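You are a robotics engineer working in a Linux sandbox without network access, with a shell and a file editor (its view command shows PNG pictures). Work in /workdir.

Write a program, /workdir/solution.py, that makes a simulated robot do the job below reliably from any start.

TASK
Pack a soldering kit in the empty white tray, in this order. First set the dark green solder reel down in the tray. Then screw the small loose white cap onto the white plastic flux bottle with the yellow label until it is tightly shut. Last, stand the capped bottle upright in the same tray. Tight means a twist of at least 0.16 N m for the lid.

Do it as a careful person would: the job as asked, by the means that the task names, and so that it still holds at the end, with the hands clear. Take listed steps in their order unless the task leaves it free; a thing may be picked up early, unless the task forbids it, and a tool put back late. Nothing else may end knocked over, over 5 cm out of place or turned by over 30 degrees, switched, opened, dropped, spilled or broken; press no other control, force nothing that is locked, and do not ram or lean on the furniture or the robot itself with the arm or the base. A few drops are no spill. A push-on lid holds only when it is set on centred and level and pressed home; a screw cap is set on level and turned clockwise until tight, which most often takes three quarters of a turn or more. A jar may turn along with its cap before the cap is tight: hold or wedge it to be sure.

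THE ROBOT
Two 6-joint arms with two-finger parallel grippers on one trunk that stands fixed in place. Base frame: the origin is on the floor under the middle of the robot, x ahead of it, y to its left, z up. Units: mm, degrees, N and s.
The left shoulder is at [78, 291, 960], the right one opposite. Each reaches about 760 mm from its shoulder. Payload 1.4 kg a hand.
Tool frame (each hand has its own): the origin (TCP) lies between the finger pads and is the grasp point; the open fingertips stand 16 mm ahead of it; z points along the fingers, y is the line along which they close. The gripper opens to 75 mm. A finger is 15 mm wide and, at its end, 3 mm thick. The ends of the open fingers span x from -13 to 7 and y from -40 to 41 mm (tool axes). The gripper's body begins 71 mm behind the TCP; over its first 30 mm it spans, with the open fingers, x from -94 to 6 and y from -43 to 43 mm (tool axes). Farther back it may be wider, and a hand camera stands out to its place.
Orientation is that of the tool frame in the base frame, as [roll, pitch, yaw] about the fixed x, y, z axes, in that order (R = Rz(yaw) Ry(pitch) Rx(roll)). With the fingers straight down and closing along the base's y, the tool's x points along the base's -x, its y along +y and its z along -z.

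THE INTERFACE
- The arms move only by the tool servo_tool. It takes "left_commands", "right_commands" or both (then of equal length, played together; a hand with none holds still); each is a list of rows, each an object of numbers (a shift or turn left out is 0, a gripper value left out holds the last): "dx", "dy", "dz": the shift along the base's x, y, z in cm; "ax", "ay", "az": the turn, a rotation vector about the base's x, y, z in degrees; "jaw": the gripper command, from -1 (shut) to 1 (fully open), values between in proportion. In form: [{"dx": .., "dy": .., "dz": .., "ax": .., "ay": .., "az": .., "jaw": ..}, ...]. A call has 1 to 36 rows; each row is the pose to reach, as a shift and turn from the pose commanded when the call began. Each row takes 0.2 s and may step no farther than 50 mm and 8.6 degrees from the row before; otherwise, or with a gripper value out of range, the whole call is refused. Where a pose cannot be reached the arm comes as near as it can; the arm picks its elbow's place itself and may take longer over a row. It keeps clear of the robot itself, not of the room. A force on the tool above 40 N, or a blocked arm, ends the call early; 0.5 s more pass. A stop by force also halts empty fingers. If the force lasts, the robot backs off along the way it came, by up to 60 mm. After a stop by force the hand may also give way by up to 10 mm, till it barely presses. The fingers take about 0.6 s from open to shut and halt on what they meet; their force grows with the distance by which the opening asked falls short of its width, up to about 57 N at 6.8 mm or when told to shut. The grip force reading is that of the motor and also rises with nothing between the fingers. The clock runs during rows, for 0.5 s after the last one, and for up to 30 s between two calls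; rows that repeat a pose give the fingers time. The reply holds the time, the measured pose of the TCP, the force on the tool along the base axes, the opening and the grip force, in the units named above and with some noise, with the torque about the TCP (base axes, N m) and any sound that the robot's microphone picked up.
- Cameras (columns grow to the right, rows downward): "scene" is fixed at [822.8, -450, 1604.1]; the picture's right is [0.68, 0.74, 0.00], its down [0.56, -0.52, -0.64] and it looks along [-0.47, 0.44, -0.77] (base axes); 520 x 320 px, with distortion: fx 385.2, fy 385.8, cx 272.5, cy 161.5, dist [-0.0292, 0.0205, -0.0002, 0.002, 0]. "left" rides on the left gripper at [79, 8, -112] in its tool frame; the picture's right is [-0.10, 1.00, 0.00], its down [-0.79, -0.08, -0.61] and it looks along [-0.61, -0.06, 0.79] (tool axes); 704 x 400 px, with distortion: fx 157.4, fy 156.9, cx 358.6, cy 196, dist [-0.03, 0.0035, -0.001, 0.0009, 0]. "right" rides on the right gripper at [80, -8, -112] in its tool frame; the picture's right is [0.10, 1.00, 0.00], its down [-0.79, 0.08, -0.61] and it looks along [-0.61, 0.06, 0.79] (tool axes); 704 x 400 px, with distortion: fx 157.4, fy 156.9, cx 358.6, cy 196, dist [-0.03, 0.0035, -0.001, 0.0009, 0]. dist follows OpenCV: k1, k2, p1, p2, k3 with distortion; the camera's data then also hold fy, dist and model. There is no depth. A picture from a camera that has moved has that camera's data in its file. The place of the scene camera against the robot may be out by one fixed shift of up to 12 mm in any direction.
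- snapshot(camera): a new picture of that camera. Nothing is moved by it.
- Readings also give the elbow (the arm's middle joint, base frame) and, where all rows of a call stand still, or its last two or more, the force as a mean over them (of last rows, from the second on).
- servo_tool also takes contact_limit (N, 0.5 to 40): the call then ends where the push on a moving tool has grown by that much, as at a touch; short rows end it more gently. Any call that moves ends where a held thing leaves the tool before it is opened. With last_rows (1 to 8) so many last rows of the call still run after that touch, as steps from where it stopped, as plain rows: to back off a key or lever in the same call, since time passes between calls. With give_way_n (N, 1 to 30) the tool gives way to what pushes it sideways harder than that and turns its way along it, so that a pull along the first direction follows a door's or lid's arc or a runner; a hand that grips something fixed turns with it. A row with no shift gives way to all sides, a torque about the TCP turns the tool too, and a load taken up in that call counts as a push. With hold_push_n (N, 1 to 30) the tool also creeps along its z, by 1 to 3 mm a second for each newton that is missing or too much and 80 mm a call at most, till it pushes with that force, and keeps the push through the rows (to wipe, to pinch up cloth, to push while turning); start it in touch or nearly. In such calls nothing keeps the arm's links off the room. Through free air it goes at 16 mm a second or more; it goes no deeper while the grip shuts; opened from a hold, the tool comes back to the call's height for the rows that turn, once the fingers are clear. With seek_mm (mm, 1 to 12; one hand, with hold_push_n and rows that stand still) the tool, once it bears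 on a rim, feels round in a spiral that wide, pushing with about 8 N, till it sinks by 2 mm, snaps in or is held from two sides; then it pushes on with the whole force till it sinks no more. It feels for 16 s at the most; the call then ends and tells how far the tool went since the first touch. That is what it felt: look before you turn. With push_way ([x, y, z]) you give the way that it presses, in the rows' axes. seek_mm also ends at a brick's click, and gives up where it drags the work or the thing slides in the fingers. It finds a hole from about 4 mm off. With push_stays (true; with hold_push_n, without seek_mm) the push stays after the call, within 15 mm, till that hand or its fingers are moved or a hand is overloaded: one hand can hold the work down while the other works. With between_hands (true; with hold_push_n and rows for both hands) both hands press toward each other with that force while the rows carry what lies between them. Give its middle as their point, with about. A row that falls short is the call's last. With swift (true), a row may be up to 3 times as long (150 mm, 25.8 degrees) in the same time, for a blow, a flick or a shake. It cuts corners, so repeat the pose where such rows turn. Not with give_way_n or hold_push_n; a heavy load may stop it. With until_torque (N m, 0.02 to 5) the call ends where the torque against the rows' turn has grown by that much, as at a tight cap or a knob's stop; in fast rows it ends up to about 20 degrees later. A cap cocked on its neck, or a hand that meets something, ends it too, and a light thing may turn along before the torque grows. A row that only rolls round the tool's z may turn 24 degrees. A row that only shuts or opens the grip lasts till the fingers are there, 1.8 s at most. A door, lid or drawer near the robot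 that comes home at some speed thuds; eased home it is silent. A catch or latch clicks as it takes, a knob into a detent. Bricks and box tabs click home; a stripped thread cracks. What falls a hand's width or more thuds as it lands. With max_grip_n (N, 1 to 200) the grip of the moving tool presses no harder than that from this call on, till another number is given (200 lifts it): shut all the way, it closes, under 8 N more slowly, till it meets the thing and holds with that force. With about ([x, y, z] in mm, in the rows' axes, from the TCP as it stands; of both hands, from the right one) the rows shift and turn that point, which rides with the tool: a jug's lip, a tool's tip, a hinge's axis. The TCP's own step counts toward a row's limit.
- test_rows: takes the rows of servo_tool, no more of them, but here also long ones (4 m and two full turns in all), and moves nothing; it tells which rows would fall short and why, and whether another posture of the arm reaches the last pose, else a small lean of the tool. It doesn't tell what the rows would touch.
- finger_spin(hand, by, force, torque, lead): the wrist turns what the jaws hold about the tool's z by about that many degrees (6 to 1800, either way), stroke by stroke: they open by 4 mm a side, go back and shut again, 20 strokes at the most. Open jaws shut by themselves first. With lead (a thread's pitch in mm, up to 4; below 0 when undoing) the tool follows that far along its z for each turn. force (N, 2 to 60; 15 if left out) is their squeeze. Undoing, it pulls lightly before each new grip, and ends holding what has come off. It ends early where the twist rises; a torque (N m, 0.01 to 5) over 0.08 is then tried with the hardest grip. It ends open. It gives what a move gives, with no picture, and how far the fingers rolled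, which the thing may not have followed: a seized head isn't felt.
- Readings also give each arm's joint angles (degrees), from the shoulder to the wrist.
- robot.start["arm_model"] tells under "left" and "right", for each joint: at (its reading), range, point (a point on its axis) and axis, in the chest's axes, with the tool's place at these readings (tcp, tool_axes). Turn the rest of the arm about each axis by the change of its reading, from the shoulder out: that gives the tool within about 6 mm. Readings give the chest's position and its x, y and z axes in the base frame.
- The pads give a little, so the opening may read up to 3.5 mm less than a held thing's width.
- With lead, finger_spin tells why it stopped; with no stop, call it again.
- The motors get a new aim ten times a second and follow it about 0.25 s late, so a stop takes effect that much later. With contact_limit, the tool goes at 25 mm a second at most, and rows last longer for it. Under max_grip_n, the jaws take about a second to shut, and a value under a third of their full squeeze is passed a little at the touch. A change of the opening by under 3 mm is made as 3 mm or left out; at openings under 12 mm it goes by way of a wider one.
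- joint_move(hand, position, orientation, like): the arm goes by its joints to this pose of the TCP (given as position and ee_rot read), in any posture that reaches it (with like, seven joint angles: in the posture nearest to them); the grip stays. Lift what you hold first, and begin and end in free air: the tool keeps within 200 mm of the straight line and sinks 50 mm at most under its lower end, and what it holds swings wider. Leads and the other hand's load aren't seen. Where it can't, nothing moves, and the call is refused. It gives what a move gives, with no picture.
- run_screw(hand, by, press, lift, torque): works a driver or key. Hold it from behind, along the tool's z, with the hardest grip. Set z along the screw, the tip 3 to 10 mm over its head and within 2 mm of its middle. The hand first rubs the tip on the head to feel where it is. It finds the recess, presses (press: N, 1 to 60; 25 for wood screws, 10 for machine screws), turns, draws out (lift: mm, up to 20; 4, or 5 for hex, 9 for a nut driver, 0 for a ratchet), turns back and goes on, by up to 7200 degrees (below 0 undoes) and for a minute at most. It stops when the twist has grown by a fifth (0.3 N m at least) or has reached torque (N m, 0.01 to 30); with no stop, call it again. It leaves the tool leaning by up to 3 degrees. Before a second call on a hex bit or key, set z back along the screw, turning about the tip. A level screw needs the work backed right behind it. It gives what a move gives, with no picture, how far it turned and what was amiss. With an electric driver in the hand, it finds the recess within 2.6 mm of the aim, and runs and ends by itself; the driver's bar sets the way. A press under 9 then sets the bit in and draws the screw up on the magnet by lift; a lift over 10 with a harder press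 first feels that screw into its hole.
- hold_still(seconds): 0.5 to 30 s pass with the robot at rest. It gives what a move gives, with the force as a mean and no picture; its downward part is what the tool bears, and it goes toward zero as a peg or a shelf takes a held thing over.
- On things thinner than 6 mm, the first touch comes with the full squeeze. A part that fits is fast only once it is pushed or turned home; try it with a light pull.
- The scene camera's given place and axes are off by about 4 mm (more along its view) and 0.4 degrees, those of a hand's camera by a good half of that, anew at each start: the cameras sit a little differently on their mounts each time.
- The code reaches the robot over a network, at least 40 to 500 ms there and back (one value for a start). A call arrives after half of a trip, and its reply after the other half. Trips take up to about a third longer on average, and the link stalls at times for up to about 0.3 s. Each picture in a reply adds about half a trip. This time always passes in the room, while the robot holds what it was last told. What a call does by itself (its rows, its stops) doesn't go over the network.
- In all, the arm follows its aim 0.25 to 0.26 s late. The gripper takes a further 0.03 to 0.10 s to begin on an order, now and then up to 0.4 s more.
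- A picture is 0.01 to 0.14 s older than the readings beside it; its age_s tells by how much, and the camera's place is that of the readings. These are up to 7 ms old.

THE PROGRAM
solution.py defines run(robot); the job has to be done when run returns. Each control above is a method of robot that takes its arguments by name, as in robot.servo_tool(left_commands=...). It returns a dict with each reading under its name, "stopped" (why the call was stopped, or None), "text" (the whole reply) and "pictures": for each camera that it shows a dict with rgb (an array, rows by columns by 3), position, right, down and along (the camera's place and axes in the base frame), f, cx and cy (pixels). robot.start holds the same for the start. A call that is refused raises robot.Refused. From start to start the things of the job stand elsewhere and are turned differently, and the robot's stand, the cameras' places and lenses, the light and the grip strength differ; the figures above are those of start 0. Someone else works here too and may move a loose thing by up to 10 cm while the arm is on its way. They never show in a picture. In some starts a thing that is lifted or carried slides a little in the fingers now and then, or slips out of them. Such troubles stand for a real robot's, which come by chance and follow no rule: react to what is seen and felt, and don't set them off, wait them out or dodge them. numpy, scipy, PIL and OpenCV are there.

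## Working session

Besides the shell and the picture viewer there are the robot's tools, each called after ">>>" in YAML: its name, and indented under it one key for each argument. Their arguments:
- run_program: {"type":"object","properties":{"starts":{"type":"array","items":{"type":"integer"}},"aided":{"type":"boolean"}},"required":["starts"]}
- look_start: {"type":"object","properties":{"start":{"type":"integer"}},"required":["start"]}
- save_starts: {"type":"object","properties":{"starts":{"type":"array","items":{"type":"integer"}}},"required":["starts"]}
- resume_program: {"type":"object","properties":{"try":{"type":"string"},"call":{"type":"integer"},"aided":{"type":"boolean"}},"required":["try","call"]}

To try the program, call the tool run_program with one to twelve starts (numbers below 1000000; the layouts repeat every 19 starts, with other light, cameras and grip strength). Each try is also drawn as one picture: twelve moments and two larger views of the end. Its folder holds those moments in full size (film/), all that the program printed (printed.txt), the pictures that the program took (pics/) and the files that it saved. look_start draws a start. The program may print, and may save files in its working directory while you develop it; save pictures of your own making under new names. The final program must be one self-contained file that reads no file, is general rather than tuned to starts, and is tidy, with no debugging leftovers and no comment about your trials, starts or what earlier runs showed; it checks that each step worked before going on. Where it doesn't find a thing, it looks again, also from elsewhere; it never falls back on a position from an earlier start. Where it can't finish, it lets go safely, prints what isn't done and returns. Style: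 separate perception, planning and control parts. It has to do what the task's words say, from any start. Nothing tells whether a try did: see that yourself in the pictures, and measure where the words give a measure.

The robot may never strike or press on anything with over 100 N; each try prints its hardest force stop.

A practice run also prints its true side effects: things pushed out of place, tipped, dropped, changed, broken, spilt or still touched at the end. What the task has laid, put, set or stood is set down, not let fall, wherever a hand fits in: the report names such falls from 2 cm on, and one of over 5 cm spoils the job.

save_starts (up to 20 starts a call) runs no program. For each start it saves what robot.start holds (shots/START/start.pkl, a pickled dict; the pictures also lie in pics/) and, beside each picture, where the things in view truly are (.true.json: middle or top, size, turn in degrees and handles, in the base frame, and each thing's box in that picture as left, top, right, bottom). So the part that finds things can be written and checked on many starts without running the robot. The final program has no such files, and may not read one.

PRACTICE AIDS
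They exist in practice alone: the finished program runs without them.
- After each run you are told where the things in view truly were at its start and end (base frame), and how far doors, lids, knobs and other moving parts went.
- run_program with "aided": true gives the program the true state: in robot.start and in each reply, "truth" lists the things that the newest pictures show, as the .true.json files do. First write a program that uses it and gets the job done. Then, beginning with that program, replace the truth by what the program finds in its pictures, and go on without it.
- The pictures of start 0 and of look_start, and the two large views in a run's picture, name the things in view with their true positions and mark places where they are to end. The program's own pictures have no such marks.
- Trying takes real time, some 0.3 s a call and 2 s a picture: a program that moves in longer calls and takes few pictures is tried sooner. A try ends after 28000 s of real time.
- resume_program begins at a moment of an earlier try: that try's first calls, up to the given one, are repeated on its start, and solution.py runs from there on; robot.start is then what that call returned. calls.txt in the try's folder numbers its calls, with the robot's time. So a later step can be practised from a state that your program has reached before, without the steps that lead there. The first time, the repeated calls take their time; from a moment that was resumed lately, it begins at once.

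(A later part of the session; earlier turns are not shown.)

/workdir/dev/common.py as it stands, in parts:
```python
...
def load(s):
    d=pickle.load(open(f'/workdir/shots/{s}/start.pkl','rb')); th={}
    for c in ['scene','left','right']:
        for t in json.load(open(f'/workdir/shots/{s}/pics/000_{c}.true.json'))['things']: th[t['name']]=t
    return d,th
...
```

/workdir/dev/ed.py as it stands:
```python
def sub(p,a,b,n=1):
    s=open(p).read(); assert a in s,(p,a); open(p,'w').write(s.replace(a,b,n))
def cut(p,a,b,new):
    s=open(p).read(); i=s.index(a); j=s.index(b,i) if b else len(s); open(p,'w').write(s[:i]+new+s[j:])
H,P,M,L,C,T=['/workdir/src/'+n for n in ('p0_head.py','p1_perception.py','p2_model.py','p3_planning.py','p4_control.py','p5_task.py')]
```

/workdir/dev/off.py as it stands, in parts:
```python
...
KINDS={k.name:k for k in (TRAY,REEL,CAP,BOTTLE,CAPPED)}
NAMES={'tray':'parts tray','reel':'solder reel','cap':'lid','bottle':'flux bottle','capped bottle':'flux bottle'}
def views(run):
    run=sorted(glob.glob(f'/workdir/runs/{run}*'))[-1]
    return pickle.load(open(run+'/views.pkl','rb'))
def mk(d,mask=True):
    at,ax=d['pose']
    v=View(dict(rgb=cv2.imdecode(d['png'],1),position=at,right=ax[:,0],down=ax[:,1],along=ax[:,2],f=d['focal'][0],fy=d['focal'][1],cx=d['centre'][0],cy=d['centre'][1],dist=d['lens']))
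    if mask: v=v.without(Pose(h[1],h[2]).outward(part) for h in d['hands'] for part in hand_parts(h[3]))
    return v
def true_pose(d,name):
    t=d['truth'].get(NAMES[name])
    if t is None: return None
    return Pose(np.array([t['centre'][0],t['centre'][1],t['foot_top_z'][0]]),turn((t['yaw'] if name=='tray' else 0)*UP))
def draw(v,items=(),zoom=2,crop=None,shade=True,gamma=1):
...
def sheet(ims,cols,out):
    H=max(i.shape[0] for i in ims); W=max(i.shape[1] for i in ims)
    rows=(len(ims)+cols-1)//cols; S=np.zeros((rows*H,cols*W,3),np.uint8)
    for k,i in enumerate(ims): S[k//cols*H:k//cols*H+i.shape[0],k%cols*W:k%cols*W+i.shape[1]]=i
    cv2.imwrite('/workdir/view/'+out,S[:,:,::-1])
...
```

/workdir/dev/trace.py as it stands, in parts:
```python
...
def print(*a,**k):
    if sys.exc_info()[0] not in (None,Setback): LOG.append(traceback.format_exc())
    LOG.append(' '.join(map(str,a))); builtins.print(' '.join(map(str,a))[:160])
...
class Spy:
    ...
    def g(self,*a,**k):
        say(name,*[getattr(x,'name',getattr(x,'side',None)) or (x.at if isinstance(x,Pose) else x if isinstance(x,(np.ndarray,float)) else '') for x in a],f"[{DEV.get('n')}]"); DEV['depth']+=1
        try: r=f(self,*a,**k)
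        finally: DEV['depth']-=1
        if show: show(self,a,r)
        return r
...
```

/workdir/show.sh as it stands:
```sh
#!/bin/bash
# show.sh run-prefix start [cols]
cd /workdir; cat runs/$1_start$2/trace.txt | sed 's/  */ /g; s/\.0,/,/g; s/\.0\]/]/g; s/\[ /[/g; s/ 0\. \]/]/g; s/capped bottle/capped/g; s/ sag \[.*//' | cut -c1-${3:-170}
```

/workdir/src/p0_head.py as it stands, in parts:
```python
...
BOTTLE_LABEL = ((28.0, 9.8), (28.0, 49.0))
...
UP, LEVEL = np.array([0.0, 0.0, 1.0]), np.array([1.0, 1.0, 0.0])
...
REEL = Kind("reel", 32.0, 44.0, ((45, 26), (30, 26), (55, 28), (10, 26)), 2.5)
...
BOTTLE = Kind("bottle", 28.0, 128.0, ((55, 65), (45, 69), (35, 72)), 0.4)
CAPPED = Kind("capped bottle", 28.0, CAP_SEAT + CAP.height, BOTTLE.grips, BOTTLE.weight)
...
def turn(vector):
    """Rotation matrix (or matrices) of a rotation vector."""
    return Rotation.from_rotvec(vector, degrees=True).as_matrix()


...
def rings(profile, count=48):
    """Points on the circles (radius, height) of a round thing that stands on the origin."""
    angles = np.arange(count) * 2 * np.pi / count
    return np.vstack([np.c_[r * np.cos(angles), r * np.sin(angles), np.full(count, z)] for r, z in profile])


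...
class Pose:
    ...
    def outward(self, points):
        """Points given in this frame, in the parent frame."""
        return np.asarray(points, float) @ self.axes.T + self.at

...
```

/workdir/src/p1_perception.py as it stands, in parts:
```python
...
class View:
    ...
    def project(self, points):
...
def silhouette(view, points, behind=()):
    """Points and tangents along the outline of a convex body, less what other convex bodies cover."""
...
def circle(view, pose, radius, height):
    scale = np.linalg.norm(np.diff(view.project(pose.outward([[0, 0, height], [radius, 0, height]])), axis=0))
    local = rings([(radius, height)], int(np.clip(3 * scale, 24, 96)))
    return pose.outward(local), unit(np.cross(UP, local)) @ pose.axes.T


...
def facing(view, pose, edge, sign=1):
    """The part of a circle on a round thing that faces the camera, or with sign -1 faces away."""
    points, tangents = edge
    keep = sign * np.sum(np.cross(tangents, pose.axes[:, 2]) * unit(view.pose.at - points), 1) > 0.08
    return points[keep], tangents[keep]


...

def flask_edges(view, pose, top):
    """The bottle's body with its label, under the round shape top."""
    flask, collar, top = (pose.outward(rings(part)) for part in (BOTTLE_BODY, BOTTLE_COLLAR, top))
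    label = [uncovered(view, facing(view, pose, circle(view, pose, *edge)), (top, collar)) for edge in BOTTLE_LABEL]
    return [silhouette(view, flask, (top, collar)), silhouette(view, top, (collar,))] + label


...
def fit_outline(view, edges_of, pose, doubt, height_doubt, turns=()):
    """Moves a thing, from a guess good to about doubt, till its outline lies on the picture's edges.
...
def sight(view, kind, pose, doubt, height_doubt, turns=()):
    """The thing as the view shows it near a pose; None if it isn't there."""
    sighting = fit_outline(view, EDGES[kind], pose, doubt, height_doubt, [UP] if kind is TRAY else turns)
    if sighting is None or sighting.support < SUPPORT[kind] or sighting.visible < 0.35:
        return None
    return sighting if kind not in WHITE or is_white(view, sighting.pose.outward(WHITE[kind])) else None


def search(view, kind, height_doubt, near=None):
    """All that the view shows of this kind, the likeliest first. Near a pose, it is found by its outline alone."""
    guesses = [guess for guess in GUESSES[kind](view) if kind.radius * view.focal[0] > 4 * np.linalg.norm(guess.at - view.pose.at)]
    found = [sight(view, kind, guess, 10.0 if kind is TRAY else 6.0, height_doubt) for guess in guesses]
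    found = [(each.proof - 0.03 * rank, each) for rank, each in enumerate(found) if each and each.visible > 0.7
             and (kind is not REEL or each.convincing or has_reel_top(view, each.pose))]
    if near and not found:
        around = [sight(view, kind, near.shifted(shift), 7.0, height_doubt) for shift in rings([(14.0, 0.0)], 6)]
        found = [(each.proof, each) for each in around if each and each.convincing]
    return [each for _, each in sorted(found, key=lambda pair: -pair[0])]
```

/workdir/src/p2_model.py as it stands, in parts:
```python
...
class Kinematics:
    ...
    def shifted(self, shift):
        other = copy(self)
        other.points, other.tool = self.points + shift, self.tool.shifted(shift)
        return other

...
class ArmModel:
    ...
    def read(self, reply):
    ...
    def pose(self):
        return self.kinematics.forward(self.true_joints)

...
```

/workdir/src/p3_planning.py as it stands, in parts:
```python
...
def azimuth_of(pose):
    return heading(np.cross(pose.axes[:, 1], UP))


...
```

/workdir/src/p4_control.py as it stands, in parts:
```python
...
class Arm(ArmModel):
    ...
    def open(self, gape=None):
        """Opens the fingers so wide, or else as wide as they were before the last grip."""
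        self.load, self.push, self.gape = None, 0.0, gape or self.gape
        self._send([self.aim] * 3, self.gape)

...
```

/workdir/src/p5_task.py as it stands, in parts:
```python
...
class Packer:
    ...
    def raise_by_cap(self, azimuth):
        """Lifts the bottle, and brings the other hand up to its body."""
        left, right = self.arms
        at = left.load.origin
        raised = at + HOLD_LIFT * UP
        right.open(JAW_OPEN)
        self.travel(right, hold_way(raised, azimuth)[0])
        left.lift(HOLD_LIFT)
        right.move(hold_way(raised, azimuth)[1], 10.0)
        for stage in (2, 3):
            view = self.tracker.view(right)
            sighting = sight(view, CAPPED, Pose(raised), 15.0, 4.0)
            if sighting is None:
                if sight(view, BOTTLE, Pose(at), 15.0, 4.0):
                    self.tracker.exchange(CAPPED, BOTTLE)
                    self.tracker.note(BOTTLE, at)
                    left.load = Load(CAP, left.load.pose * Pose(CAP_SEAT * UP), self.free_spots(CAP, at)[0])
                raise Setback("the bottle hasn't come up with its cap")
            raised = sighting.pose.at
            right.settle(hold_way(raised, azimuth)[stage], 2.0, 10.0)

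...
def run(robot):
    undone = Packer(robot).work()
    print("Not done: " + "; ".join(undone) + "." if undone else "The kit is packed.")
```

View /workdir/view/a.png

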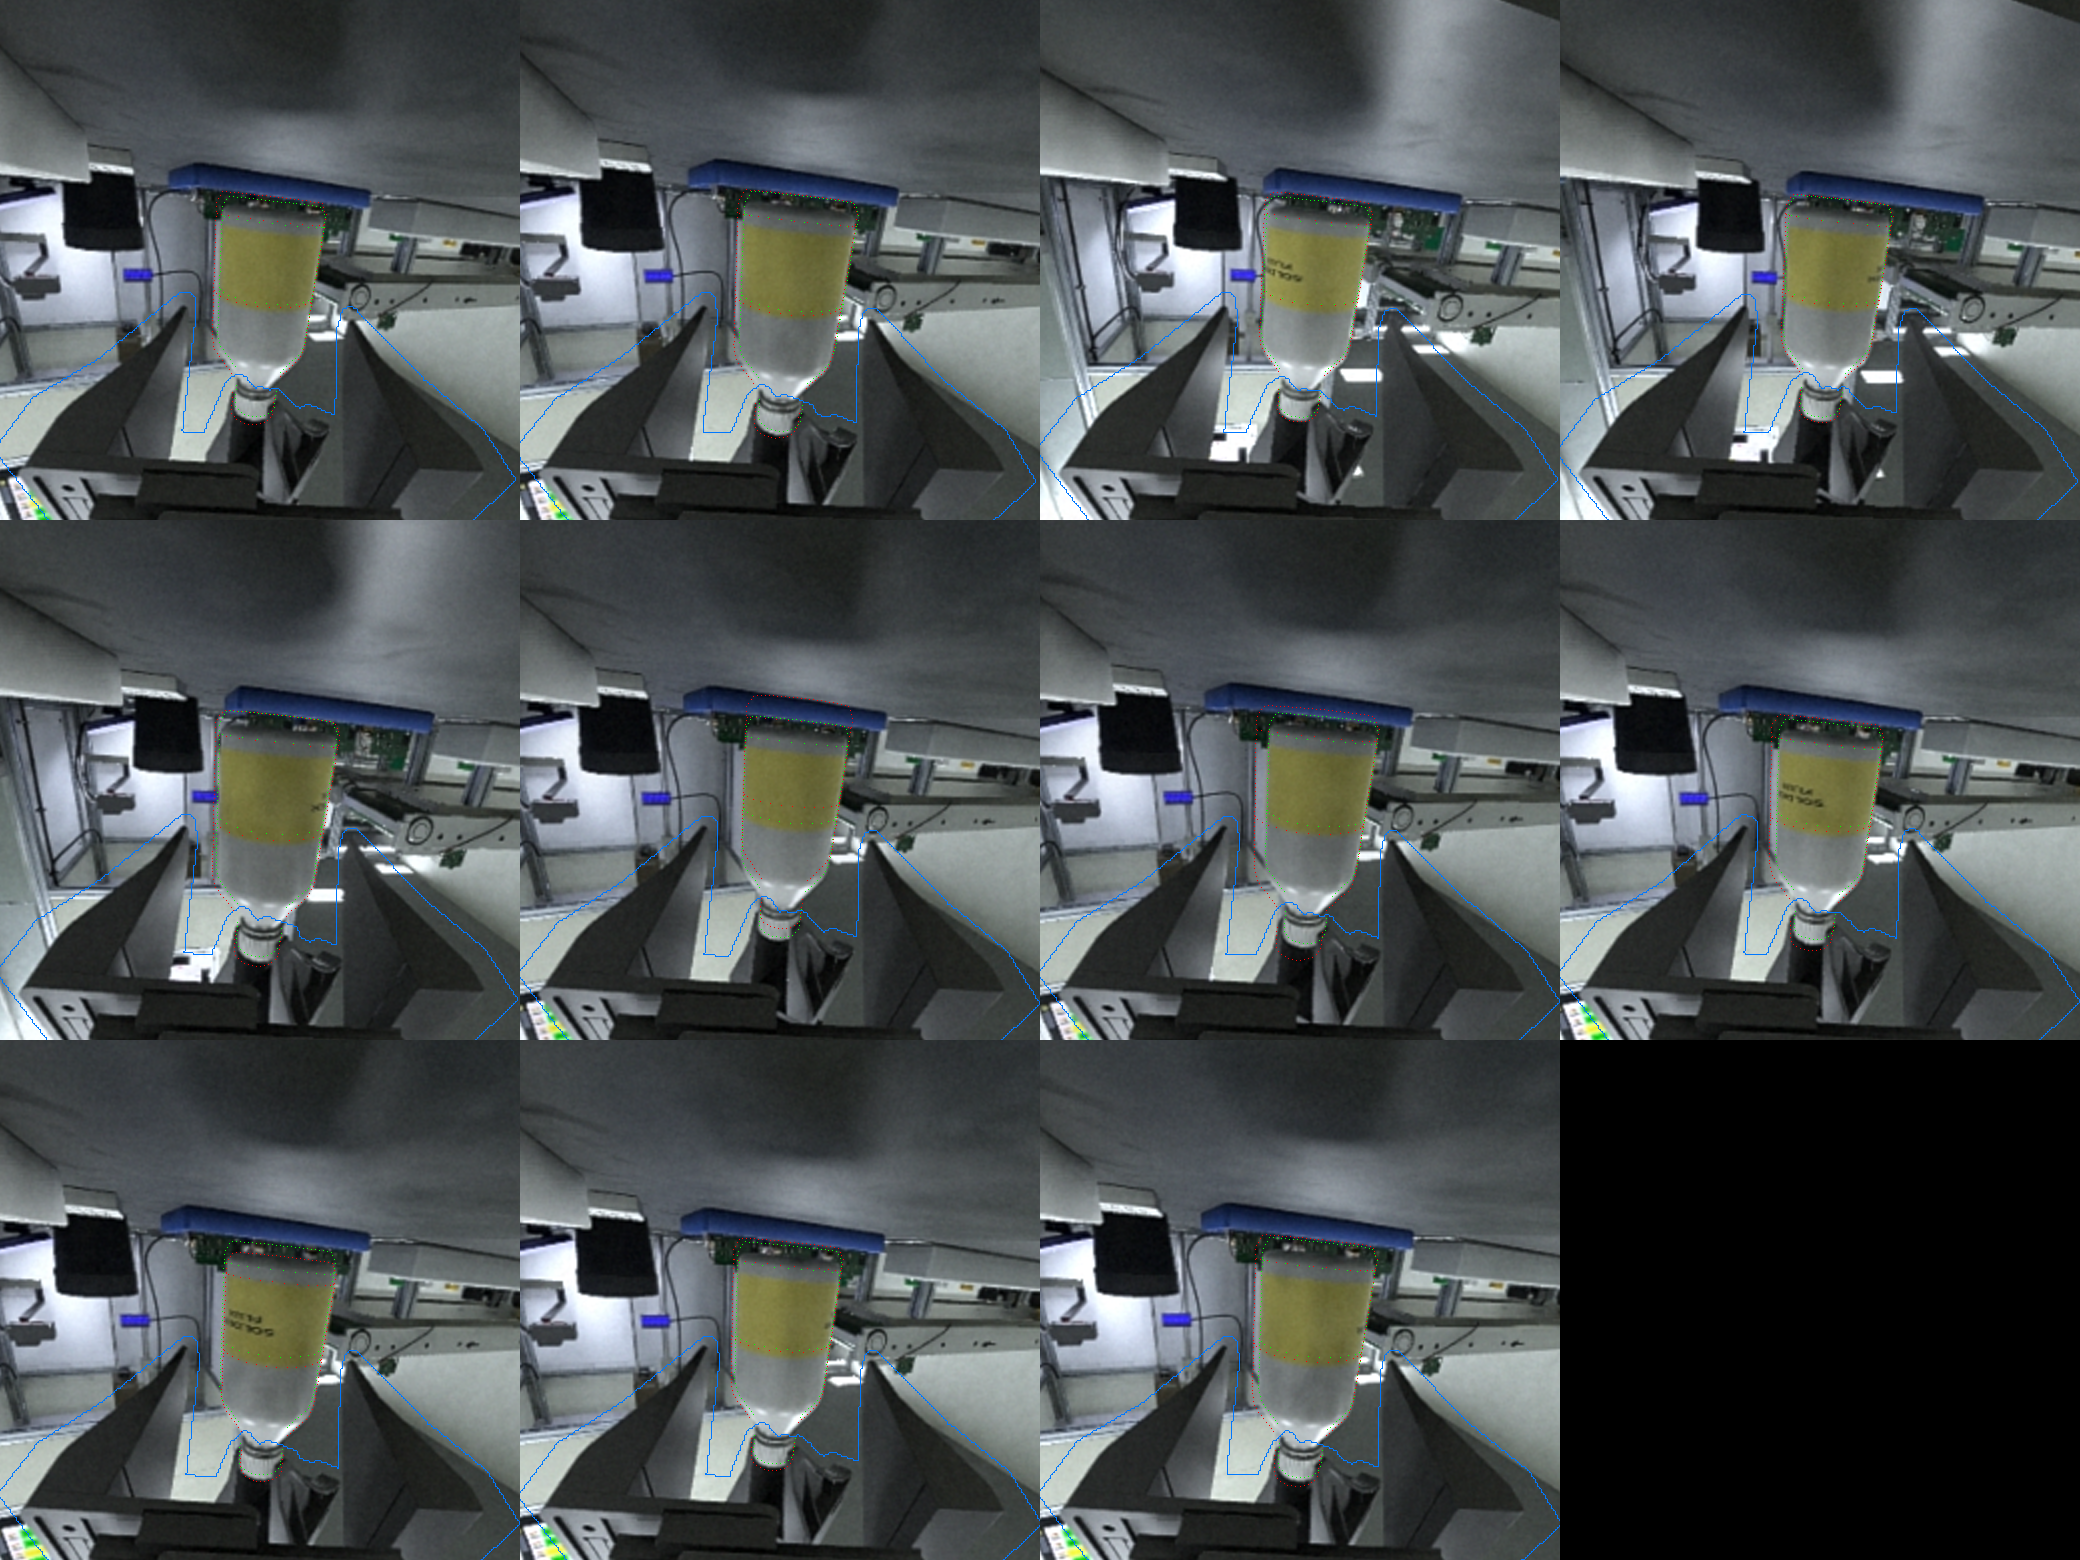

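```bash
cd /workdir && cat > /tmp/e6.py <<'EOF'
exec(open('/workdir/dev/ed.py').read())
sub(P,'''def flask_edges(view, pose, top):''','''def label_edges(view, pose):
    points, tangents = silhouette(view, pose.outward(rings(BOTTLE_LABEL)))
    sides = np.abs(tangents @ pose.axes[:, 2]) > 0.9
    return [(points[sides], tangents[sides])] + [facing(view, pose, circle(view, pose, *edge)) for edge in BOTTLE_LABEL]


def flask_edges(view, pose, top):''')
sub(P,'''def search(view, kind''','''def sight_label(view, pose, doubt, height_doubt):
    """The bottle near a pose by its yellow label alone, which stands out against any clutter; None if it isn't there."""
    view = copy(view)
    view.colour = np.maximum(view.colour, 0.0) * np.float32([0.0, 0.0, 1.0])
    sighting = fit_outline(view, label_edges, pose, doubt, height_doubt)
    return sighting if sighting and sighting.convincing else None


def search(view, kind''')
EOF
python3 /tmp/e6.py; cat > /tmp/d7.py <<'EOF'
exec(open('/workdir/dev/off.py').read())
from multiprocessing import Pool
cv2.setNumThreads(1)
def one(run):
    V=pickle.load(open(run+'/views.pkl','rb')); o=[]; g=np.random.default_rng(0)
    for i,d in enumerate(V):
        if d['cam']=='right' and d['hands'][0][4] and d['hands'][0][4][0]=='capped bottle':
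            v=mk(d); t=true_pose(d,'bottle'); L=d['hands'][0]; guess=Pose(Pose(L[1],L[2]).outward(L[4][1]))
            s=sight(v,CAPPED,guess,15,4); vv=copy(v); vv.colour=np.maximum(v.colour,0)*np.float32([0,0,1])
            s2=fit_outline(vv,label_edges,guess,15,4); s3=fit_outline(vv,label_edges,guess.shifted(g.normal(0,5,3)),15,4); s4=fit_outline(vv,label_edges,guess.shifted(-33*UP),15,4)
            R=turn(azimuth_of(Pose(*d['hands'][1][1:3]))*UP)
            o.append((run[-11:],i,np.r_[(guess.at-t.at)@R,(s.pose.at-t.at)@R if s else [np.nan]*3,s.support if s else 0,(s2.pose.at-t.at)@R,s2.support,np.linalg.norm(s2.pose.at-s3.pose.at),s4.support if s4 else 0]))
    return o
if __name__=='__main__':
    runs=sorted(glob.glob('/workdir/runs/02[78]*')+glob.glob('/workdir/runs/03[01]*'))
    with Pool(2) as p: O=sum(p.map(one,runs),[])
    A=np.array([o[2] for o in O]); print(len(A),'guess(3) full(3) sup label(3) sup repeat sup_low'); print(np.nanpercentile(A,[0,5,25,50,75,95,100],axis=0))
    for o in O:
        if o[2][10]<0.85 or o[2][11]>1 or abs(o[2][7])>6: print(*o)
EOF
OMP_NUM_THREADS=1 python3 /tmp/d7.py
```

```text
101 guess(3) full(3) sup label(3) sup repeat sup_low
[[ -4.57  -3.91  -1.4  -20.31  -6.32 -11.04   0.    -4.87  -5.65  -0.7    0.77   0.01   0.09]
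 [ -2.33  -3.36  -0.85 -12.09  -3.6   -5.95   0.51  -1.83  -3.31   0.07   0.86   0.01   0.14]
 [ -0.26  -1.55  -0.31  -3.99  -2.34  -0.21   0.6    0.03  -1.8    1.75   0.9    0.03   0.17]
 [  0.65  -0.02   0.04  -0.85  -1.08   1.58   0.71   0.8   -0.2    2.75   0.94   0.05   0.2 ]
 [  1.98   0.77   0.55   0.57   0.42   2.34   0.76   2.27   0.85   3.88   0.97   0.07   0.23]
 [  3.88   1.75   1.17   3.01   2.01   3.79   0.82   4.89   2.75   4.99   0.99   0.15   0.26]
 [  4.36   3.1    2.72   4.05   5.48   4.76   0.9    5.92   4.82   5.51   1.     0.29   0.28]]
027_start18 39 [ 4.2  -0.01 -0.03 -2.82 -1.67  1.62  0.76 -1.33 -0.96  2.07  0.8   0.09  0.22]
027_start32 34 [ 0.65 -2.46 -0.12 -4.95 -0.65 -1.37  0.6   2.27 -0.25  1.65  0.83  0.13  0.18]
028_start20 28 [-0.17 -1.55 -0.49 -0.01  0.89  3.49  0.74  2.42  1.19  3.75  0.77  0.03  0.26]
028_start25 32 [ 0.68  1.19 -0.11 -0.21 -2.33  0.76  0.71  1.12 -1.67  1.01  0.77  0.03  0.21]
030_start41 42 [ 3.05  1.48  1.91  1.66 -2.62  2.08  0.63  4.4  -2.21  2.39  0.83  0.07  0.23]
```

```bash
cd /workdir && cat > /tmp/e7.py <<'EOF'
exec(open('/workdir/dev/ed.py').read())
sub(P,"return sighting if sighting and sighting.convincing else None","return sighting if sighting and sighting.support > 0.6 and sighting.visible > 0.5 else None")
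sub(T,"sighting = sight(view, CAPPED, Pose(raised), 15.0, 4.0)","sighting = sight_label(view, Pose(raised), 15.0, 4.0)")
sub(T,"if sight(view, BOTTLE, Pose(at), 15.0, 4.0):","if sight_label(view, Pose(at), 15.0, 4.0):")
EOF
python3 /tmp/e7.py; cat > dev/errs.py <<'EOF'
import sys,glob,re,numpy as np
np.set_printoptions(suppress=True,precision=1,linewidth=200)
E={}
for a in sys.argv[1:]:
  for r in sorted(glob.glob(f'/workdir/runs/{a}*')):
    for l in open(r+'/trace.txt'):
        m=re.search(r' look (\d+) (\w+)',l)
        if not m or int(m[1])<9: continue
        for k,v in re.findall(r'(capped bottle|bottle|reel|cap|tray)\[([^\]]*)\]',l):
            v=np.array(v.split(),float)
            if np.abs(v).max()>300: continue
            first=l.split(m[2],1)[1].strip().startswith(k+'[')
            E.setdefault((k,m[2]!='scene','held' if '| load' in l and first and abs(v[2])>0.01 else ''),[]).append((np.linalg.norm(v),r[-11:],m[1],v))
for k,v in sorted(E.items()):
    v.sort(key=lambda e:-e[0]); print(k,len(v),np.percentile([e[0] for e in v],[50,90,99]),*[f'{e[1]}:{e[2]}{e[3]}' for e in v[:4]])
EOF
python3 dev/errs.py 028 030 031
```

```text
('bottle', False, '') 24 [1.  2.1 2.5] 031_start50:11[-2.4  0.9  0. ] 031_start50:10[-2.3  0.8  0. ] 031_start48:18[1.2 1.7 0. ] 031_start48:14[1.  1.8 0. ]
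('bottle', True, '') 489 [1.8 3.6 4.6] 031_start47:38[-4.9 -0.8  0. ] 028_start24:17[-0.4 -4.7  0. ] 030_start42:22[-0.  -4.7  0. ] 030_start42:23[ 0.6 -4.6  0. ]
('bottle', True, 'held') 38 [2.4 4.1 5.5] 031_start37:21[ 5.1  1.1 -2. ] 031_start36:21[-3.4  3.7  1.8] 031_start36:22[0.8 4.4 2.8] 031_start36:20[0.7 4.1 1.7]
('cap', False, '') 35 [1.8 2.6 3.1] 030_start33:38[ 2.  -2.6  0. ] 030_start41:14[ 2.8 -0.1  0. ] 030_start41:15[ 2.7 -0.2  0. ] 031_start50:11[-2.   1.7  0. ]
('cap', True, '') 246 [2.1 3.8 4.8] 031_start47:10[-5.7  1.2  0. ] 028_start24:17[ 0.8 -5.6  0. ] 028_start23:17[ 2.2 -4.3  0. ] 028_start24:18[ 0.5 -4.8  0. ]
('cap', True, 'held') 180 [2.1 3.7 4.4] 030_start42:25[ 2.9 -2.4 -2.6] 030_start44:24[ 2.1  2.1 -3.4] 031_start48:36[ 2.6  1.4 -3.3] 030_start40:23[ 1.1 -4.2  0.8]
('capped bottle', False, '') 77 [2.1 4.2 6. ] 031_start37:47[6.  0.6 0. ] 031_start37:46[5.9 0.7 0. ] 030_start42:38[ 2.1 -5.   0. ] 030_start42:39[ 2.1 -5.   0. ]
('capped bottle', True, '') 248 [1.8 3.6 5.2] 031_start37:45[6.1 0.8 0. ] 030_start42:32[ 2.9 -4.8  0. ] 030_start42:37[ 1.9 -5.   0. ] 031_start37:35[4.3 2.8 0. ]
('capped bottle', True, 'held') 140 [ 2.3  4.6 10.2] 030_start41:49[ 2.3 -0.5 11.8] 030_start41:50[ 3.8  0.2 11.1] 030_start42:35[ 2.3 -7.4 -1. ] 030_start42:34[ 2.8 -5.6 -1.1]
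('reel', False, '') 109 [2.3 4.2 8.5] 031_start47:12[10.8  0.1  0. ] 031_start47:13[ 8.6 -0.3  0. ] 031_start50:11[-6.9  1.6  0. ] 030_start37:10[ 3.3 -4.7  0. ]
('reel', True, '') 635 [2.7 4.8 6.5] 031_start47:11[13.5  2.5  0. ] 030_start41:18[3.  8.9 0. ] 030_start42:37[ 4.  -6.2  0. ] 028_start27:36[ 1.4 -7.2  0. ]
('reel', True, 'held') 139 [ 3.8  6.9 12.4] 028_start30:15[13.   4.5  6.1] 028_start30:14[11.1  5.2  2.5] 028_start30:12[12.2 -0.6  1.4] 028_start30:13[12.  -0.6  2.4]
('tray', False, '') 128 [1.7 3.3 5.2] 028_start28:58[ 5.4 -0.3  0. ] 031_start48:14[4.7 2.2 0. ] 031_start48:15[4.6 2.3 0. ] 031_start48:17[4.3 2.3 0. ]
('tray', True, '') 727 [ 1.7  3.8 10.1] 030_start36:17[ 4.8 19.3  0. ] 030_start36:18[ 3.7 19.1  0. ] 028_start28:16[14.9 12.5  0. ] 028_start28:17[12.2  8.6  0. ]
```

```bash
cd /workdir && ./show.sh 030 41 170 | grep -B6 -A10 "look 49 " ; ./show.sh 028 30 170 | grep -B3 -A22 "look 11 "; ./show.sh 031 47 170 | grep -B12 -A12 "look 11 "; cat > /tmp/d8.py <<'EOF'
exec(open('/workdir/dev/off.py').read())
ims=[]
for run,i,name in (('030_start41',49,'capped bottle'),('030_start41',50,'capped bottle'),('028_start30',12,'reel'),('028_start30',15,'reel'),('031_start47',10,'reel'),('031_start47',11,'reel')):
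    V=views(run); d=V[i]; v=mk(d); t=true_pose(d,name); n=V[i+1]; h=[h for h in d['hands'] if h[0]==d['cam']][0]; h2=[h for h in n['hands'] if h[0]==d['cam']][0]
    b=Pose(h[1],h[2])*Pose(*h2[4][1:]) if h2[4] else Pose(n['places'][name][0]) if name in n['places'] else t
    ims.append(draw(v,[(KINDS[name],t,(0,255,0)),(KINDS[name],b,(255,0,0))],zoom=3,crop=(v.project(t.at+KINDS[name].height/2*UP),75),gamma=0.7))
sheet(ims,3,'a.png')
EOF
python3 /tmp/d8.py
```

```text
 305.5 width 53.1
 305.5 leave left [181]
 306.8 # call 182 in hand [2.8 -0.1 -1.1] tilt 0 believed [-0. -0.2 -1.3] z 752.0 w 53.1
 308.2 look 47 left capped[1. -0.6 -0. ] reel[1.9 -1.5] tray[3.2 -0.8] | load [53.9 0.1 35.8] tilt 55.3
 310.1 look 48 left capped[1.6 -0.4 0.4] reel[1.9 -1.4] tray[3.3 -0.8] | load [53.9 0.1 35.8] tilt 55.3
 314.7 # call 187 in hand [10.4 1.1 2.9] tilt 4 believed [-0.8 -0.1 -2.1] z 788.0 w 52.8
 314.7 look 49 left capped[2.3 -0.5 11.8] reel[2.9 -2.8] tray[3. -0.6] | load [53.2 0.3 34.6] tilt 55.3
 316.7 look 50 left capped[3.8 0.2 11.1] reel[3.4 -2.4] tray[2.9 -0.4] | load [53. 0.6 35.1] tilt 55.3
 316.7 set_down left [579.1 -63.5 754. ] -35.003985529339126 [190]
 318.8 # call 191 in hand [10.3 -1.8 2.3] tilt 5 believed [-1.7 0.4 -2.7] z 753.0 w 52.8
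 323.2 * call 194 flux bottle [585, -70, 818] tilt 0 yaw -110.0
 323.2 * call 194 lid [585, -70, 877] tilt 0 yaw 54.0
 325.8 look 51 left capped[3.2 0.7] reel[3.9 -1.7] 
 325.8 finish [196]
 325.8 travel left [270. 380. 1000.] [196]
 336.3 look 52 scene capped[2.9 0.5] reel[2.7 -1.4] tray[2.9 -0.4] 
 336.3 look 53 scene capped[2.8 0.3] reel[2.6 -1.4] tray[2.9 -0.3] 
 24.0 travel right [561.9 -226.8 824. ] [13]
 28.2 look 9 right reel[3.1 1.] tray[0.2 1.5] 
 31.2 look 10 right reel[3.2 -0.7] tray[0.3 1.7] 
 33.3 look 11 right reel[3.2 -0.3] tray[-0. 1.3] 
 35.1 close_on reel [21]
 36.5 width 61.7
 36.5 leave right [22]
 37.7 # call 23 in hand [4.6 2.4 1. ] tilt 0 believed [1.4 0.1 2.7] z 750.0 w 61.7
 38.9 look 12 right reel[12.2 -0.6 1.4] tray[0. 1.4] | load [11.8 0.9 23.7] tilt 44.8
 41.1 look 13 right reel[12. -0.6 2.4] tray[0.1 1.4] | load [11.8 0.8 23.5] tilt 44.8
 45.8 # call 28 in hand [6.4 -2. 1.3] tilt 0 believed [-3.7 0.9 7.9] z 796.0 w 61.7
 45.8 look 14 right reel[11.1 5.2 2.5] bottle[1. 1.2] cap[0.8 2.3] tray[0.3 1.7] | load [11.6 0.7 23.9] tilt 44.8
 47.5 look 15 right reel[13. 4.5 6.1] bottle[0.8 0.7] cap[1.3 1.7] tray[0.4 1.8] | load [8.5 0.6 23.1] tilt 44.8
 47.5 set_down right [438.5 -15.5 754. ] 16.929781178931137 [31]
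 51.2 # call 33 in hand [4.5 0.9 1.1] tilt 0 believed [-7. 0.6 7.5] z 754.0 w 61.7
 55.2 look 16 right bottle[0.9 1.2] reel[2.4 2.3] cap[1.1 2.1] tray[0.4 1.8] 
 55.2 cap_bottle [37]
 55.2 make_capping_room bottle [37]
 55.2 transfer bottle [37]
 55.2 take bottle [37]
 55.2 travel right [270. -380. 1000.] [37]
 63.5 travel left [496.9 171.2 908. ] [39]
 68.2 look 17 left bottle[0.7 0.9] reel[2.4 -1.7] tray[0.4 1.4] 
 72.2 look 18 left bottle[0.7 1.4] reel[2.7 -1.] tray[0.3 1.3] 
 74.8 look 19 left bottle[-0.1 2.] reel[1.1 0.2] cap[1.5 2.2] tray[0.8 1.1] 
 76.2 close_on bottle [48]
 10.9 travel right [400. -200. 970.] [6]
 17.5 look 6 right bottle[-1.2 1.6] reel[-0.1 3.3] tray[-1. 0.5] 
 17.5 travel right [350. -350. 960.] [8]
 21.9 look 7 right tray[-1. 0.3] 
 21.9 travel right [270. -380. 1000.] [10]
 25.0 look 8 right bottle[-0.7 -0.2] reel[-1.3 -0.1] tray[-1.1 0.3] 
 25.0 pack reel [12]
 25.0 transfer reel [12]
 25.0 take reel [12]
 27.1 travel right [673.7 -319.1 824. ] [13]
 33.9 look 9 right reel[1.2 1.] cap[-3.5 0.7] 
 37.7 look 10 right reel[1.1 0.8] cap[-5.7 1.2] 
 40.0 look 11 right reel[13.5 2.5] 
While trying to set the reel down in the tray: the reel is no longer where it was.
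 40.0 recover [20]
 46.5 look 12 scene bottle[-0.5 0.7] reel[10.8 0.1] cap[-0.2 0.8] tray[-0.6 0.8] 
 46.5 travel right [270. -380. 1000.] [25]
 53.6 look 13 scene bottle[-0.4 0.8] reel[8.6 -0.3] cap[-0.2 0.9] tray[-0.5 0.9] 
 53.6 pack reel [27]
 53.6 transfer reel [27]
 53.6 take reel [27]
 55.5 travel right [683.6 -319.3 824. ] [28]
 62.4 look 14 right reel[1.7 0.3] 
 66.1 look 15 right reel[1.9 -0.1] 
 69.8 look 16 right reel[1.5 -2.3] 
```

View /workdir/view/a.png

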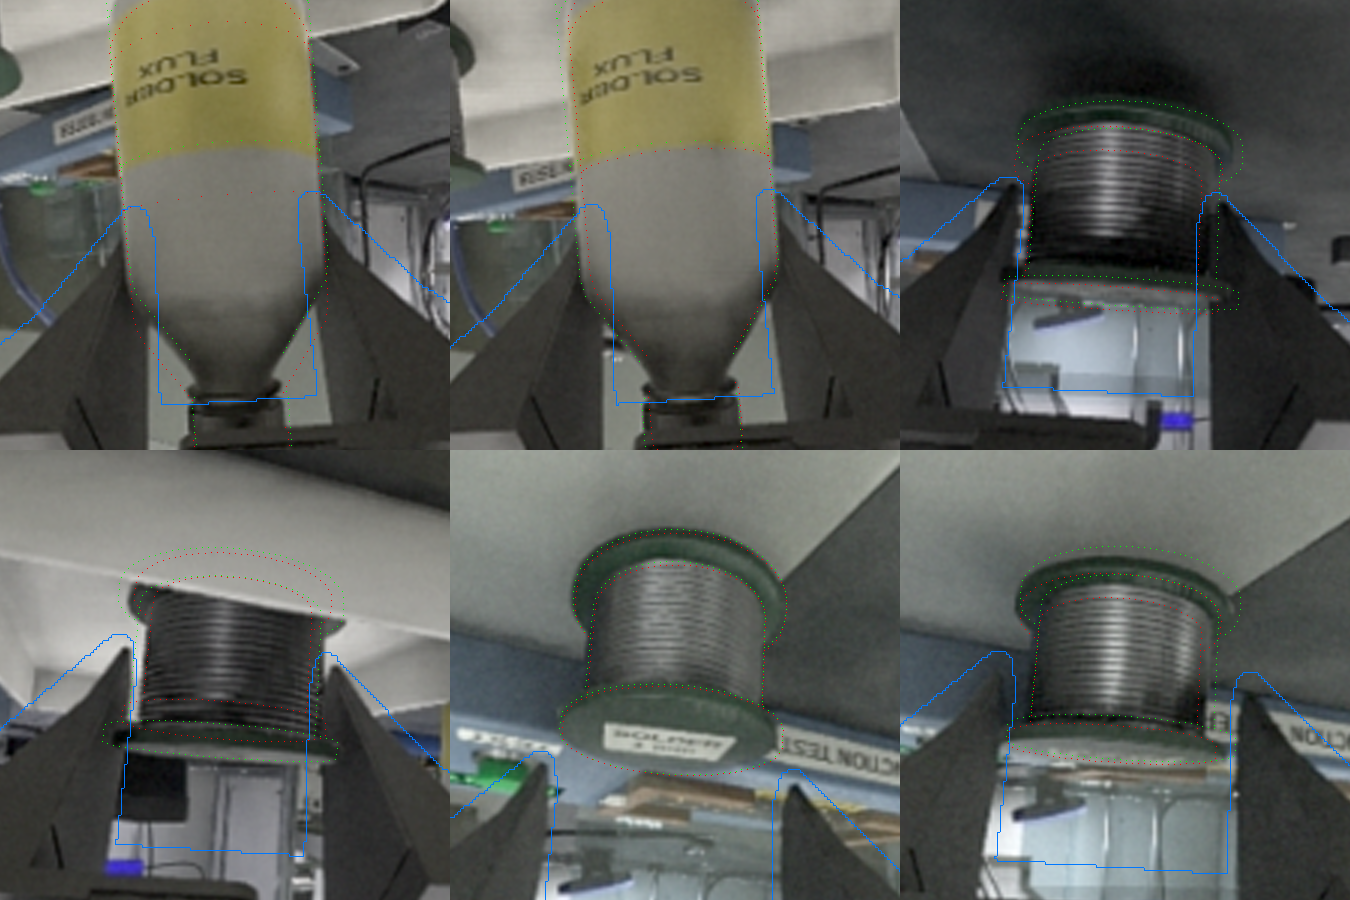

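```bash
cd /workdir && cat > /tmp/d9.py <<'EOF'
exec(open('/workdir/dev/off.py').read())
from multiprocessing import Pool
cv2.setNumThreads(1)
def one(run):
    V=pickle.load(open(run+'/views.pkl','rb')); o=[]
    for i,d in enumerate(V):
        h=[h for h in d['hands'] if h[0]==d['cam']]
        if not h or not h[0][4] or h[0][4][0]=='cap': continue
        h=h[0]; kind=KINDS[h[4][0]]; v=mk(d); t=true_pose(d,kind.name); tool=Pose(h[1],h[2]); e=tool*Pose(*h[4][1:])
        if abs(t.at[2]-e.at[2])>40: continue
        s=sight(v,kind,e,3,1)
        sl=[sight(v,kind,e.shifted(-drop*UP),4,3,[tool.axes[:,1]]) for drop in np.arange(0,45,8.)]
        sl=max(filter(None,sl),key=lambda e:e.support,default=None)
        c=lambda p: p.outward(kind.height/2*UP)-(t.at+kind.height/2*UP)
        f=lambda s: np.r_[c(s.pose),s.support,np.degrees(np.arccos(min(1,s.pose.axes[2,2])))] if s else np.full(5,np.nan)
        lab=sight_label(v,e,6,6) if kind is not REEL else None
        o.append((run[-11:],i,kind.name[:4],c(e),f(s),f(sl),f(lab),d['truth'][NAMES[kind.name]]['tilt']))
    return o
if __name__=='__main__':
    runs=sorted(glob.glob('/workdir/runs/02[78]*')+glob.glob('/workdir/runs/03[01]*'))
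    with Pool(2) as p: O=sum(p.map(one,runs),[])
    pickle.dump(O,open('/tmp/load.pkl','wb')); np.set_printoptions(precision=1)
    for k in ('reel','bott','capp'):
        B=[o for o in O if o[2]==k]; print(k,len(B))
        for j,n in ((3,'exp'),(4,'s'),(5,'slid'),(6,'lab')):
            A=np.array([o[j] for o in B]); 
            if np.isfinite(A[:,0]).any(): print(' ',n,np.isnan(A[:,0]).sum(),'|e|',np.nanpercentile(np.linalg.norm(A[:,:3],axis=1),[50,90,99,100]),'z',np.nanpercentile(A[:,2],[0,1,10,50,90,99,100]),'sup',np.nanpercentile(100*A[:,3],[1,10,50]) if j>3 else '')
    np.set_printoptions(precision=2)
    for o in O:
        if np.isnan(o[4][0]) or o[5][3]>o[4][3]+0.1 or abs(o[4][2])>5: print(*o[:3],o[4],o[5],o[6][:4],o[7])
EOF
OMP_NUM_THREADS=1 python3 /tmp/d9.py
```

```text
reel 183
  exp 0 |e| [ 4.1  7.5 12.3 13. ] z [-5.2 -3.6 -1.5  0.3  2.9  7.3 10.2] sup 
  s 10 |e| [ 4.1  8.  13.4 15.6] z [-4.5 -3.6 -1.9 -0.3  2.9  4.8  6.7] sup [46.5 52.2 69.1]
  slid 4 |e| [ 4.4  7.4 19.5 24.9] z [-5.  -4.2 -2.7 -0.6  1.3  5.1  6.4] sup [49.4 60.  71.4]
bott 51
  exp 0 |e| [2.2 4.2 4.9 5.1] z [-2.  -1.9 -0.9  0.1  1.5  3.5  4.1] sup 
  s 1 |e| [2.3 3.7 5.  5.2] z [-2.1 -2.1 -1.5 -0.   1.   2.3  2.9] sup [61.1 67.5 75.3]
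  slid 0 |e| [2.5 3.9 5.1 5.3] z [-2.2 -2.2 -1.3 -0.   1.1  2.5  2.9] sup [64.8 69.7 78.7]
  lab 0 |e| [2.3 3.7 5.4 5.6] z [-1.6 -1.6 -0.9  0.2  1.6  2.9  3. ] sup [69.3 77.4 88.9]
capp 177
  exp 0 |e| [ 2.4  4.4  8.  11.2] z [-1.1 -1.1 -0.3  0.7  2.3  5.9 10.9] sup 
  s 0 |e| [ 2.1  4.3  8.  11.4] z [-1.3 -1.2 -0.6  0.4  1.6  5.3 11.3] sup [54.9 62.9 74.2]
  slid 0 |e| [2.3 4.6 7.5 7.7] z [-3.9 -2.  -0.8  0.3  1.6  2.8  3. ] sup [59.7 66.3 76.9]
  lab 1 |e| [2.2 4.1 5.3 6.6] z [-1.  -0.8 -0.3  0.7  1.8  2.8  3.5] sup [68.2 78.9 91.8]
027_start12 13 reel [-6.7  -5.81  2.85  0.54  0.25] [ 5.56 -1.63 -3.86  0.73  3.3 ] [nan nan nan nan] 0
027_start12 14 reel [nan nan nan nan nan] [ 2.6   5.99 -1.9   0.72  1.62] [nan nan nan nan] 1
027_start15 13 reel [12.52 -3.92  2.62  0.47  0.44] [ 6.58 -2.89 -2.73  0.66  2.7 ] [nan nan nan nan] 0
027_start21 12 reel [ 4.7  -2.   -1.11  0.54  0.26] [ 3.69 -1.97 -1.31  0.68  3.16] [nan nan nan nan] 0
027_start21 19 reel [ 6.33 -2.81 -1.63  0.57  0.14] [ 3.52 -2.4  -1.11  0.79  2.61] [nan nan nan nan] 0
027_start21 22 reel [nan nan nan nan nan] [ 4.35 -0.04  5.66  0.51  1.63] [nan nan nan nan] 5
027_start32 15 reel [nan nan nan nan nan] [ 2.24 -2.13 -0.56  0.76  0.02] [nan nan nan nan] 0
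/027_start7 12 reel [10.84 -0.05  2.87  0.46  0.61] [ 6.21 -1.21 -2.96  0.65  2.52] [nan nan nan nan] 0
/027_start7 60 capp [-0.38  0.94  1.4   0.63  0.67] [0.61 0.41 1.6  0.8  4.27] [0.23 0.83 1.17 0.83] 1
/027_start9 46 capp [-0.52 -2.    1.04  0.66  0.39] [ 0.14 -2.44  0.76  0.76  0.93] [-0.64 -1.71  1.21  0.96] 0
028_start20 12 reel [ 7.54 -2.36 -1.45  0.63  0.53] [ 3.45 -0.85 -0.43  0.78  2.18] [nan nan nan nan] 0
028_start20 32 capp [ 0.77 -0.02 -1.06  0.67  0.39] [ 2.35 -0.48 -1.42  0.77  2.88] [-0.69  0.95  0.12  0.81] 0
028_start20 33 capp [ 0.71 -0.22 -0.76  0.6   0.3 ] [ 2.43 -0.72 -1.    0.72  2.94] [-0.6   0.71  0.05  0.81] 0
028_start22 13 reel [2.76 3.98 5.63 0.52 0.45] [ 0.91  1.19 -0.35  0.64  0.47] [nan nan nan nan] 1
028_start22 14 reel [ 0.79 -0.05  4.17  0.52  0.55] [0.93 0.25 0.21 0.77 0.93] [nan nan nan nan] 1
028_start23 13 reel [ 7.06 -5.67 -1.88  0.66  0.08] [ 3.81 -4.72 -1.    0.8   2.62] [nan nan nan nan] 0
028_start25 12 reel [ 1.48 -0.07  1.03  0.62  0.46] [ 2.02 -0.02  0.52  0.75  2.04] [nan nan nan nan] 0
028_start26 47 capp [-1.17 -0.35  0.71  0.62  0.5 ] [ 0.46 -1.44  1.05  0.75  5.83] [-1.29  0.31  0.88  0.92] 1
028_start27 12 reel [ 4.07 -3.31 -0.46  0.58  0.29] [ 4.03 -3.31 -0.65  0.71  0.66] [nan nan nan nan] 0
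028_start27 13 reel [ 4.19 -3.46 -1.    0.61  0.53] [ 2.4  -3.02 -0.44  0.79  1.2 ] [nan nan nan nan] 1
028_start28 15 reel [ 3.33  0.87 -2.75  0.56  0.29] [ 0.59  0.42 -1.13  0.79  0.7 ] [nan nan nan nan] 0
028_start28 20 bott [2.05 2.48 0.58 0.7  0.77] [2.43 2.16 0.72 0.82 1.17] [0.27 3.09 1.49 0.8 ] 1
028_start29 12 reel [ 1.47 -3.29 -0.57  0.63  0.14] [ 0.84 -3.16 -0.46  0.81  1.02] [nan nan nan nan] 0
028_start30 12 reel [11.82 -1.21  0.8   0.48  0.21] [ 2.46 -1.24 -0.    0.63  2.71] [nan nan nan nan] 0
028_start30 13 reel [11.81 -0.89  1.81  0.55  0.18] [ 3.33 -0.92 -1.7   0.8   0.21] [nan nan nan nan] 0
028_start30 14 reel [11.9   5.68  3.24  0.47  0.04] [ 4.56  4.73 -0.46  0.77  1.55] [nan nan nan nan] 0
028_start30 15 reel [13.25  4.78  6.72  0.51  0.19] [23.93  6.55  1.42  0.53  2.27] [nan nan nan nan] 0
028_start31 12 reel [nan nan nan nan nan] [ 2.11 -4.43 -3.21  0.56  3.3 ] [nan nan nan nan] 0
028_start31 13 reel [nan nan nan nan nan] [-1.45 -3.68 -1.5   0.67  0.41] [nan nan nan nan] 0
030_start33 12 reel [6.21 0.86 3.62 0.49 0.28] [ 6.61  0.84 -4.99  0.65  3.33] [nan nan nan nan] 0
030_start34 14 reel [-4.18  0.78  3.69  0.59  0.44] [0.94 5.77 1.31 0.77 4.32] [nan nan nan nan] 4
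030_start36 16 reel [ 8.36 -2.01  3.96  0.5   0.14] [ 0.51 -0.59  0.13  0.73  0.22] [nan nan nan nan] 0
030_start40 13 reel [ 3.75 -5.14 -0.61  0.57  0.21] [ 2.23 -5.12 -0.28  0.82  1.75] [nan nan nan nan] 0
030_start40 14 reel [ 0.79 -7.19  1.2   0.69  0.1 ] [ 1.73 -7.12  0.28  0.85  1.94] [nan nan nan nan] 0
030_start40 34 capp [ 0.93 -1.49  0.98  0.72  0.37] [ 1.43 -1.65  1.27  0.83  1.99] [-0.52 -1.13  1.71  0.85] 0
030_start41 12 reel [ 8.88 -0.99 -2.04  0.6   0.34] [ 6.78 -0.99 -1.59  0.79  2.65] [nan nan nan nan] 0
030_start41 19 reel [6.9  7.92 3.79 0.52 0.35] [2.42 1.55 0.12 0.66 0.84] [nan nan nan nan] 1
030_start41 20 reel [nan nan nan nan nan] [ 2.35  3.51 -0.47  0.82  1.81] [nan nan nan nan] 0
030_start41 49 capp [ 0.26 -1.2  11.29  0.56  0.04] [ 0.62 -1.26  2.78  0.79  3.7 ] [ 2.51 -2.6   2.04  0.83] 4
030_start41 50 capp [ 2.86 -0.93 10.28  0.52  0.29] [ 2.57 -1.1   1.85  0.71  2.94] [nan nan nan nan] 3
030_start42 12 reel [ 3.78 -5.54 -1.31  0.58  0.19] [ 3.19 -5.56 -1.3   0.83  1.27] [nan nan nan nan] 0
030_start42 13 reel [ 2.56 -5.79 -1.08  0.79  1.28] [ 1.56 -5.75 -0.75  0.91  2.22] [nan nan nan nan] 0
030_start44 14 reel [-2.42 -1.6   3.52  0.56  0.27] [2.18 0.69 1.78 0.75 3.4 ] [nan nan nan nan] 3
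030_start44 34 capp [-2.46 -1.83  1.19  0.65  0.38] [-1.46 -2.39  0.96  0.79  2.43] [-2.34 -1.23  1.33  0.95] 1
031_start33 16 reel [ 7.63  7.64 -4.5   0.45  0.25] [ 3.16  4.5  -0.38  0.73  5.31] [nan nan nan nan] 4
031_start33 37 capp [0.06 0.18 0.32 0.65 0.11] [1.37 0.11 0.57 0.8  4.09] [0.1  0.87 0.31 0.9 ] 0
031_start36 21 bott [nan nan nan nan nan] [0.29 1.96 2.   0.7  3.86] [-3.38  3.23  3.04  0.77] 0
031_start45 41 capp [ 0.83 -0.02 -1.14  0.6   0.32] [ 2.12 -0.05 -0.99  0.71  3.18] [-0.1   0.65 -0.75  0.77] 0
031_start45 42 capp [-0.42  0.28  0.84  0.6   0.6 ] [1.34 0.01 0.49 0.72 2.25] [-1.16  0.7   1.15  0.69] 1
031_start45 44 capp [ 0.45 -1.07  0.52  0.66  0.43] [ 0.7  -1.86  1.17  0.78  5.78] [-1.64  0.5   1.59  0.85] 0
031_start47 29 bott [0.38 0.84 0.54 0.7  0.18] [0.72 0.73 0.9  0.84 2.83] [-0.11  1.18  0.81  0.83] 0
031_start47 49 capp [-1.57 -0.36 -0.57  0.64  0.24] [-1.24 -0.54 -0.34  0.83  2.14] [-1.75 -0.17 -0.46  0.86] 1
031_start48 12 reel [ 3.91 -0.73  1.07  0.7   0.52] [ 4.15 -0.79  0.7   0.84  0.5 ] [nan nan nan nan] 0
031_start49 12 reel [ 7.97 -1.52  2.1   0.51  0.37] [ 8.13 -1.82 -3.8   0.66  3.69] [nan nan nan nan] 1
031_start49 83 capp [-0.08  1.96  0.6   0.67  0.29] [0.41 1.66 1.27 0.85 3.26] [-1.89  2.35  1.43  0.89] 0
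031_start50 15 reel [-2.22  1.41  3.41  0.55  0.16] [-2.24  1.43 -0.17  0.78  0.21] [nan nan nan nan] 0
031_start50 16 reel [-1.92  1.12  4.08  0.64  0.2 ] [-1.42  1.19  0.07  0.78  0.32] [nan nan nan nan] 0
031_start50 17 reel [nan nan nan nan nan] [-0.46  1.95  2.01  0.79  3.57] [nan nan nan nan] 3
031_start50 18 reel [nan nan nan nan nan] [nan nan nan nan nan] [nan nan nan nan] 3
031_start50 46 capp [-2.11 -2.96  1.51  0.55  0.13] [-1.45 -2.91  2.53  0.66  4.28] [-3.06 -1.25  2.32  0.73] 2
031_start51 17 reel [ 2.04  0.48 -0.08  0.52  0.37] [ 3.65  1.58 -1.5   0.62  2.79] [nan nan nan nan] 1
031_start53 31 reel [nan nan nan nan nan] [-0.1  -1.33 -1.61  0.58  0.5 ] [nan nan nan nan] 0
031_start53 32 reel [nan nan nan nan nan] [ 2.32 -0.93 -1.1   0.7   1.79] [nan nan nan nan] 1
031_start53 60 capp [-0.59  0.47  0.26  0.62  0.58] [0.23 0.42 0.31 0.79 1.76] [-1.51  0.86  0.55  0.82] 0
```

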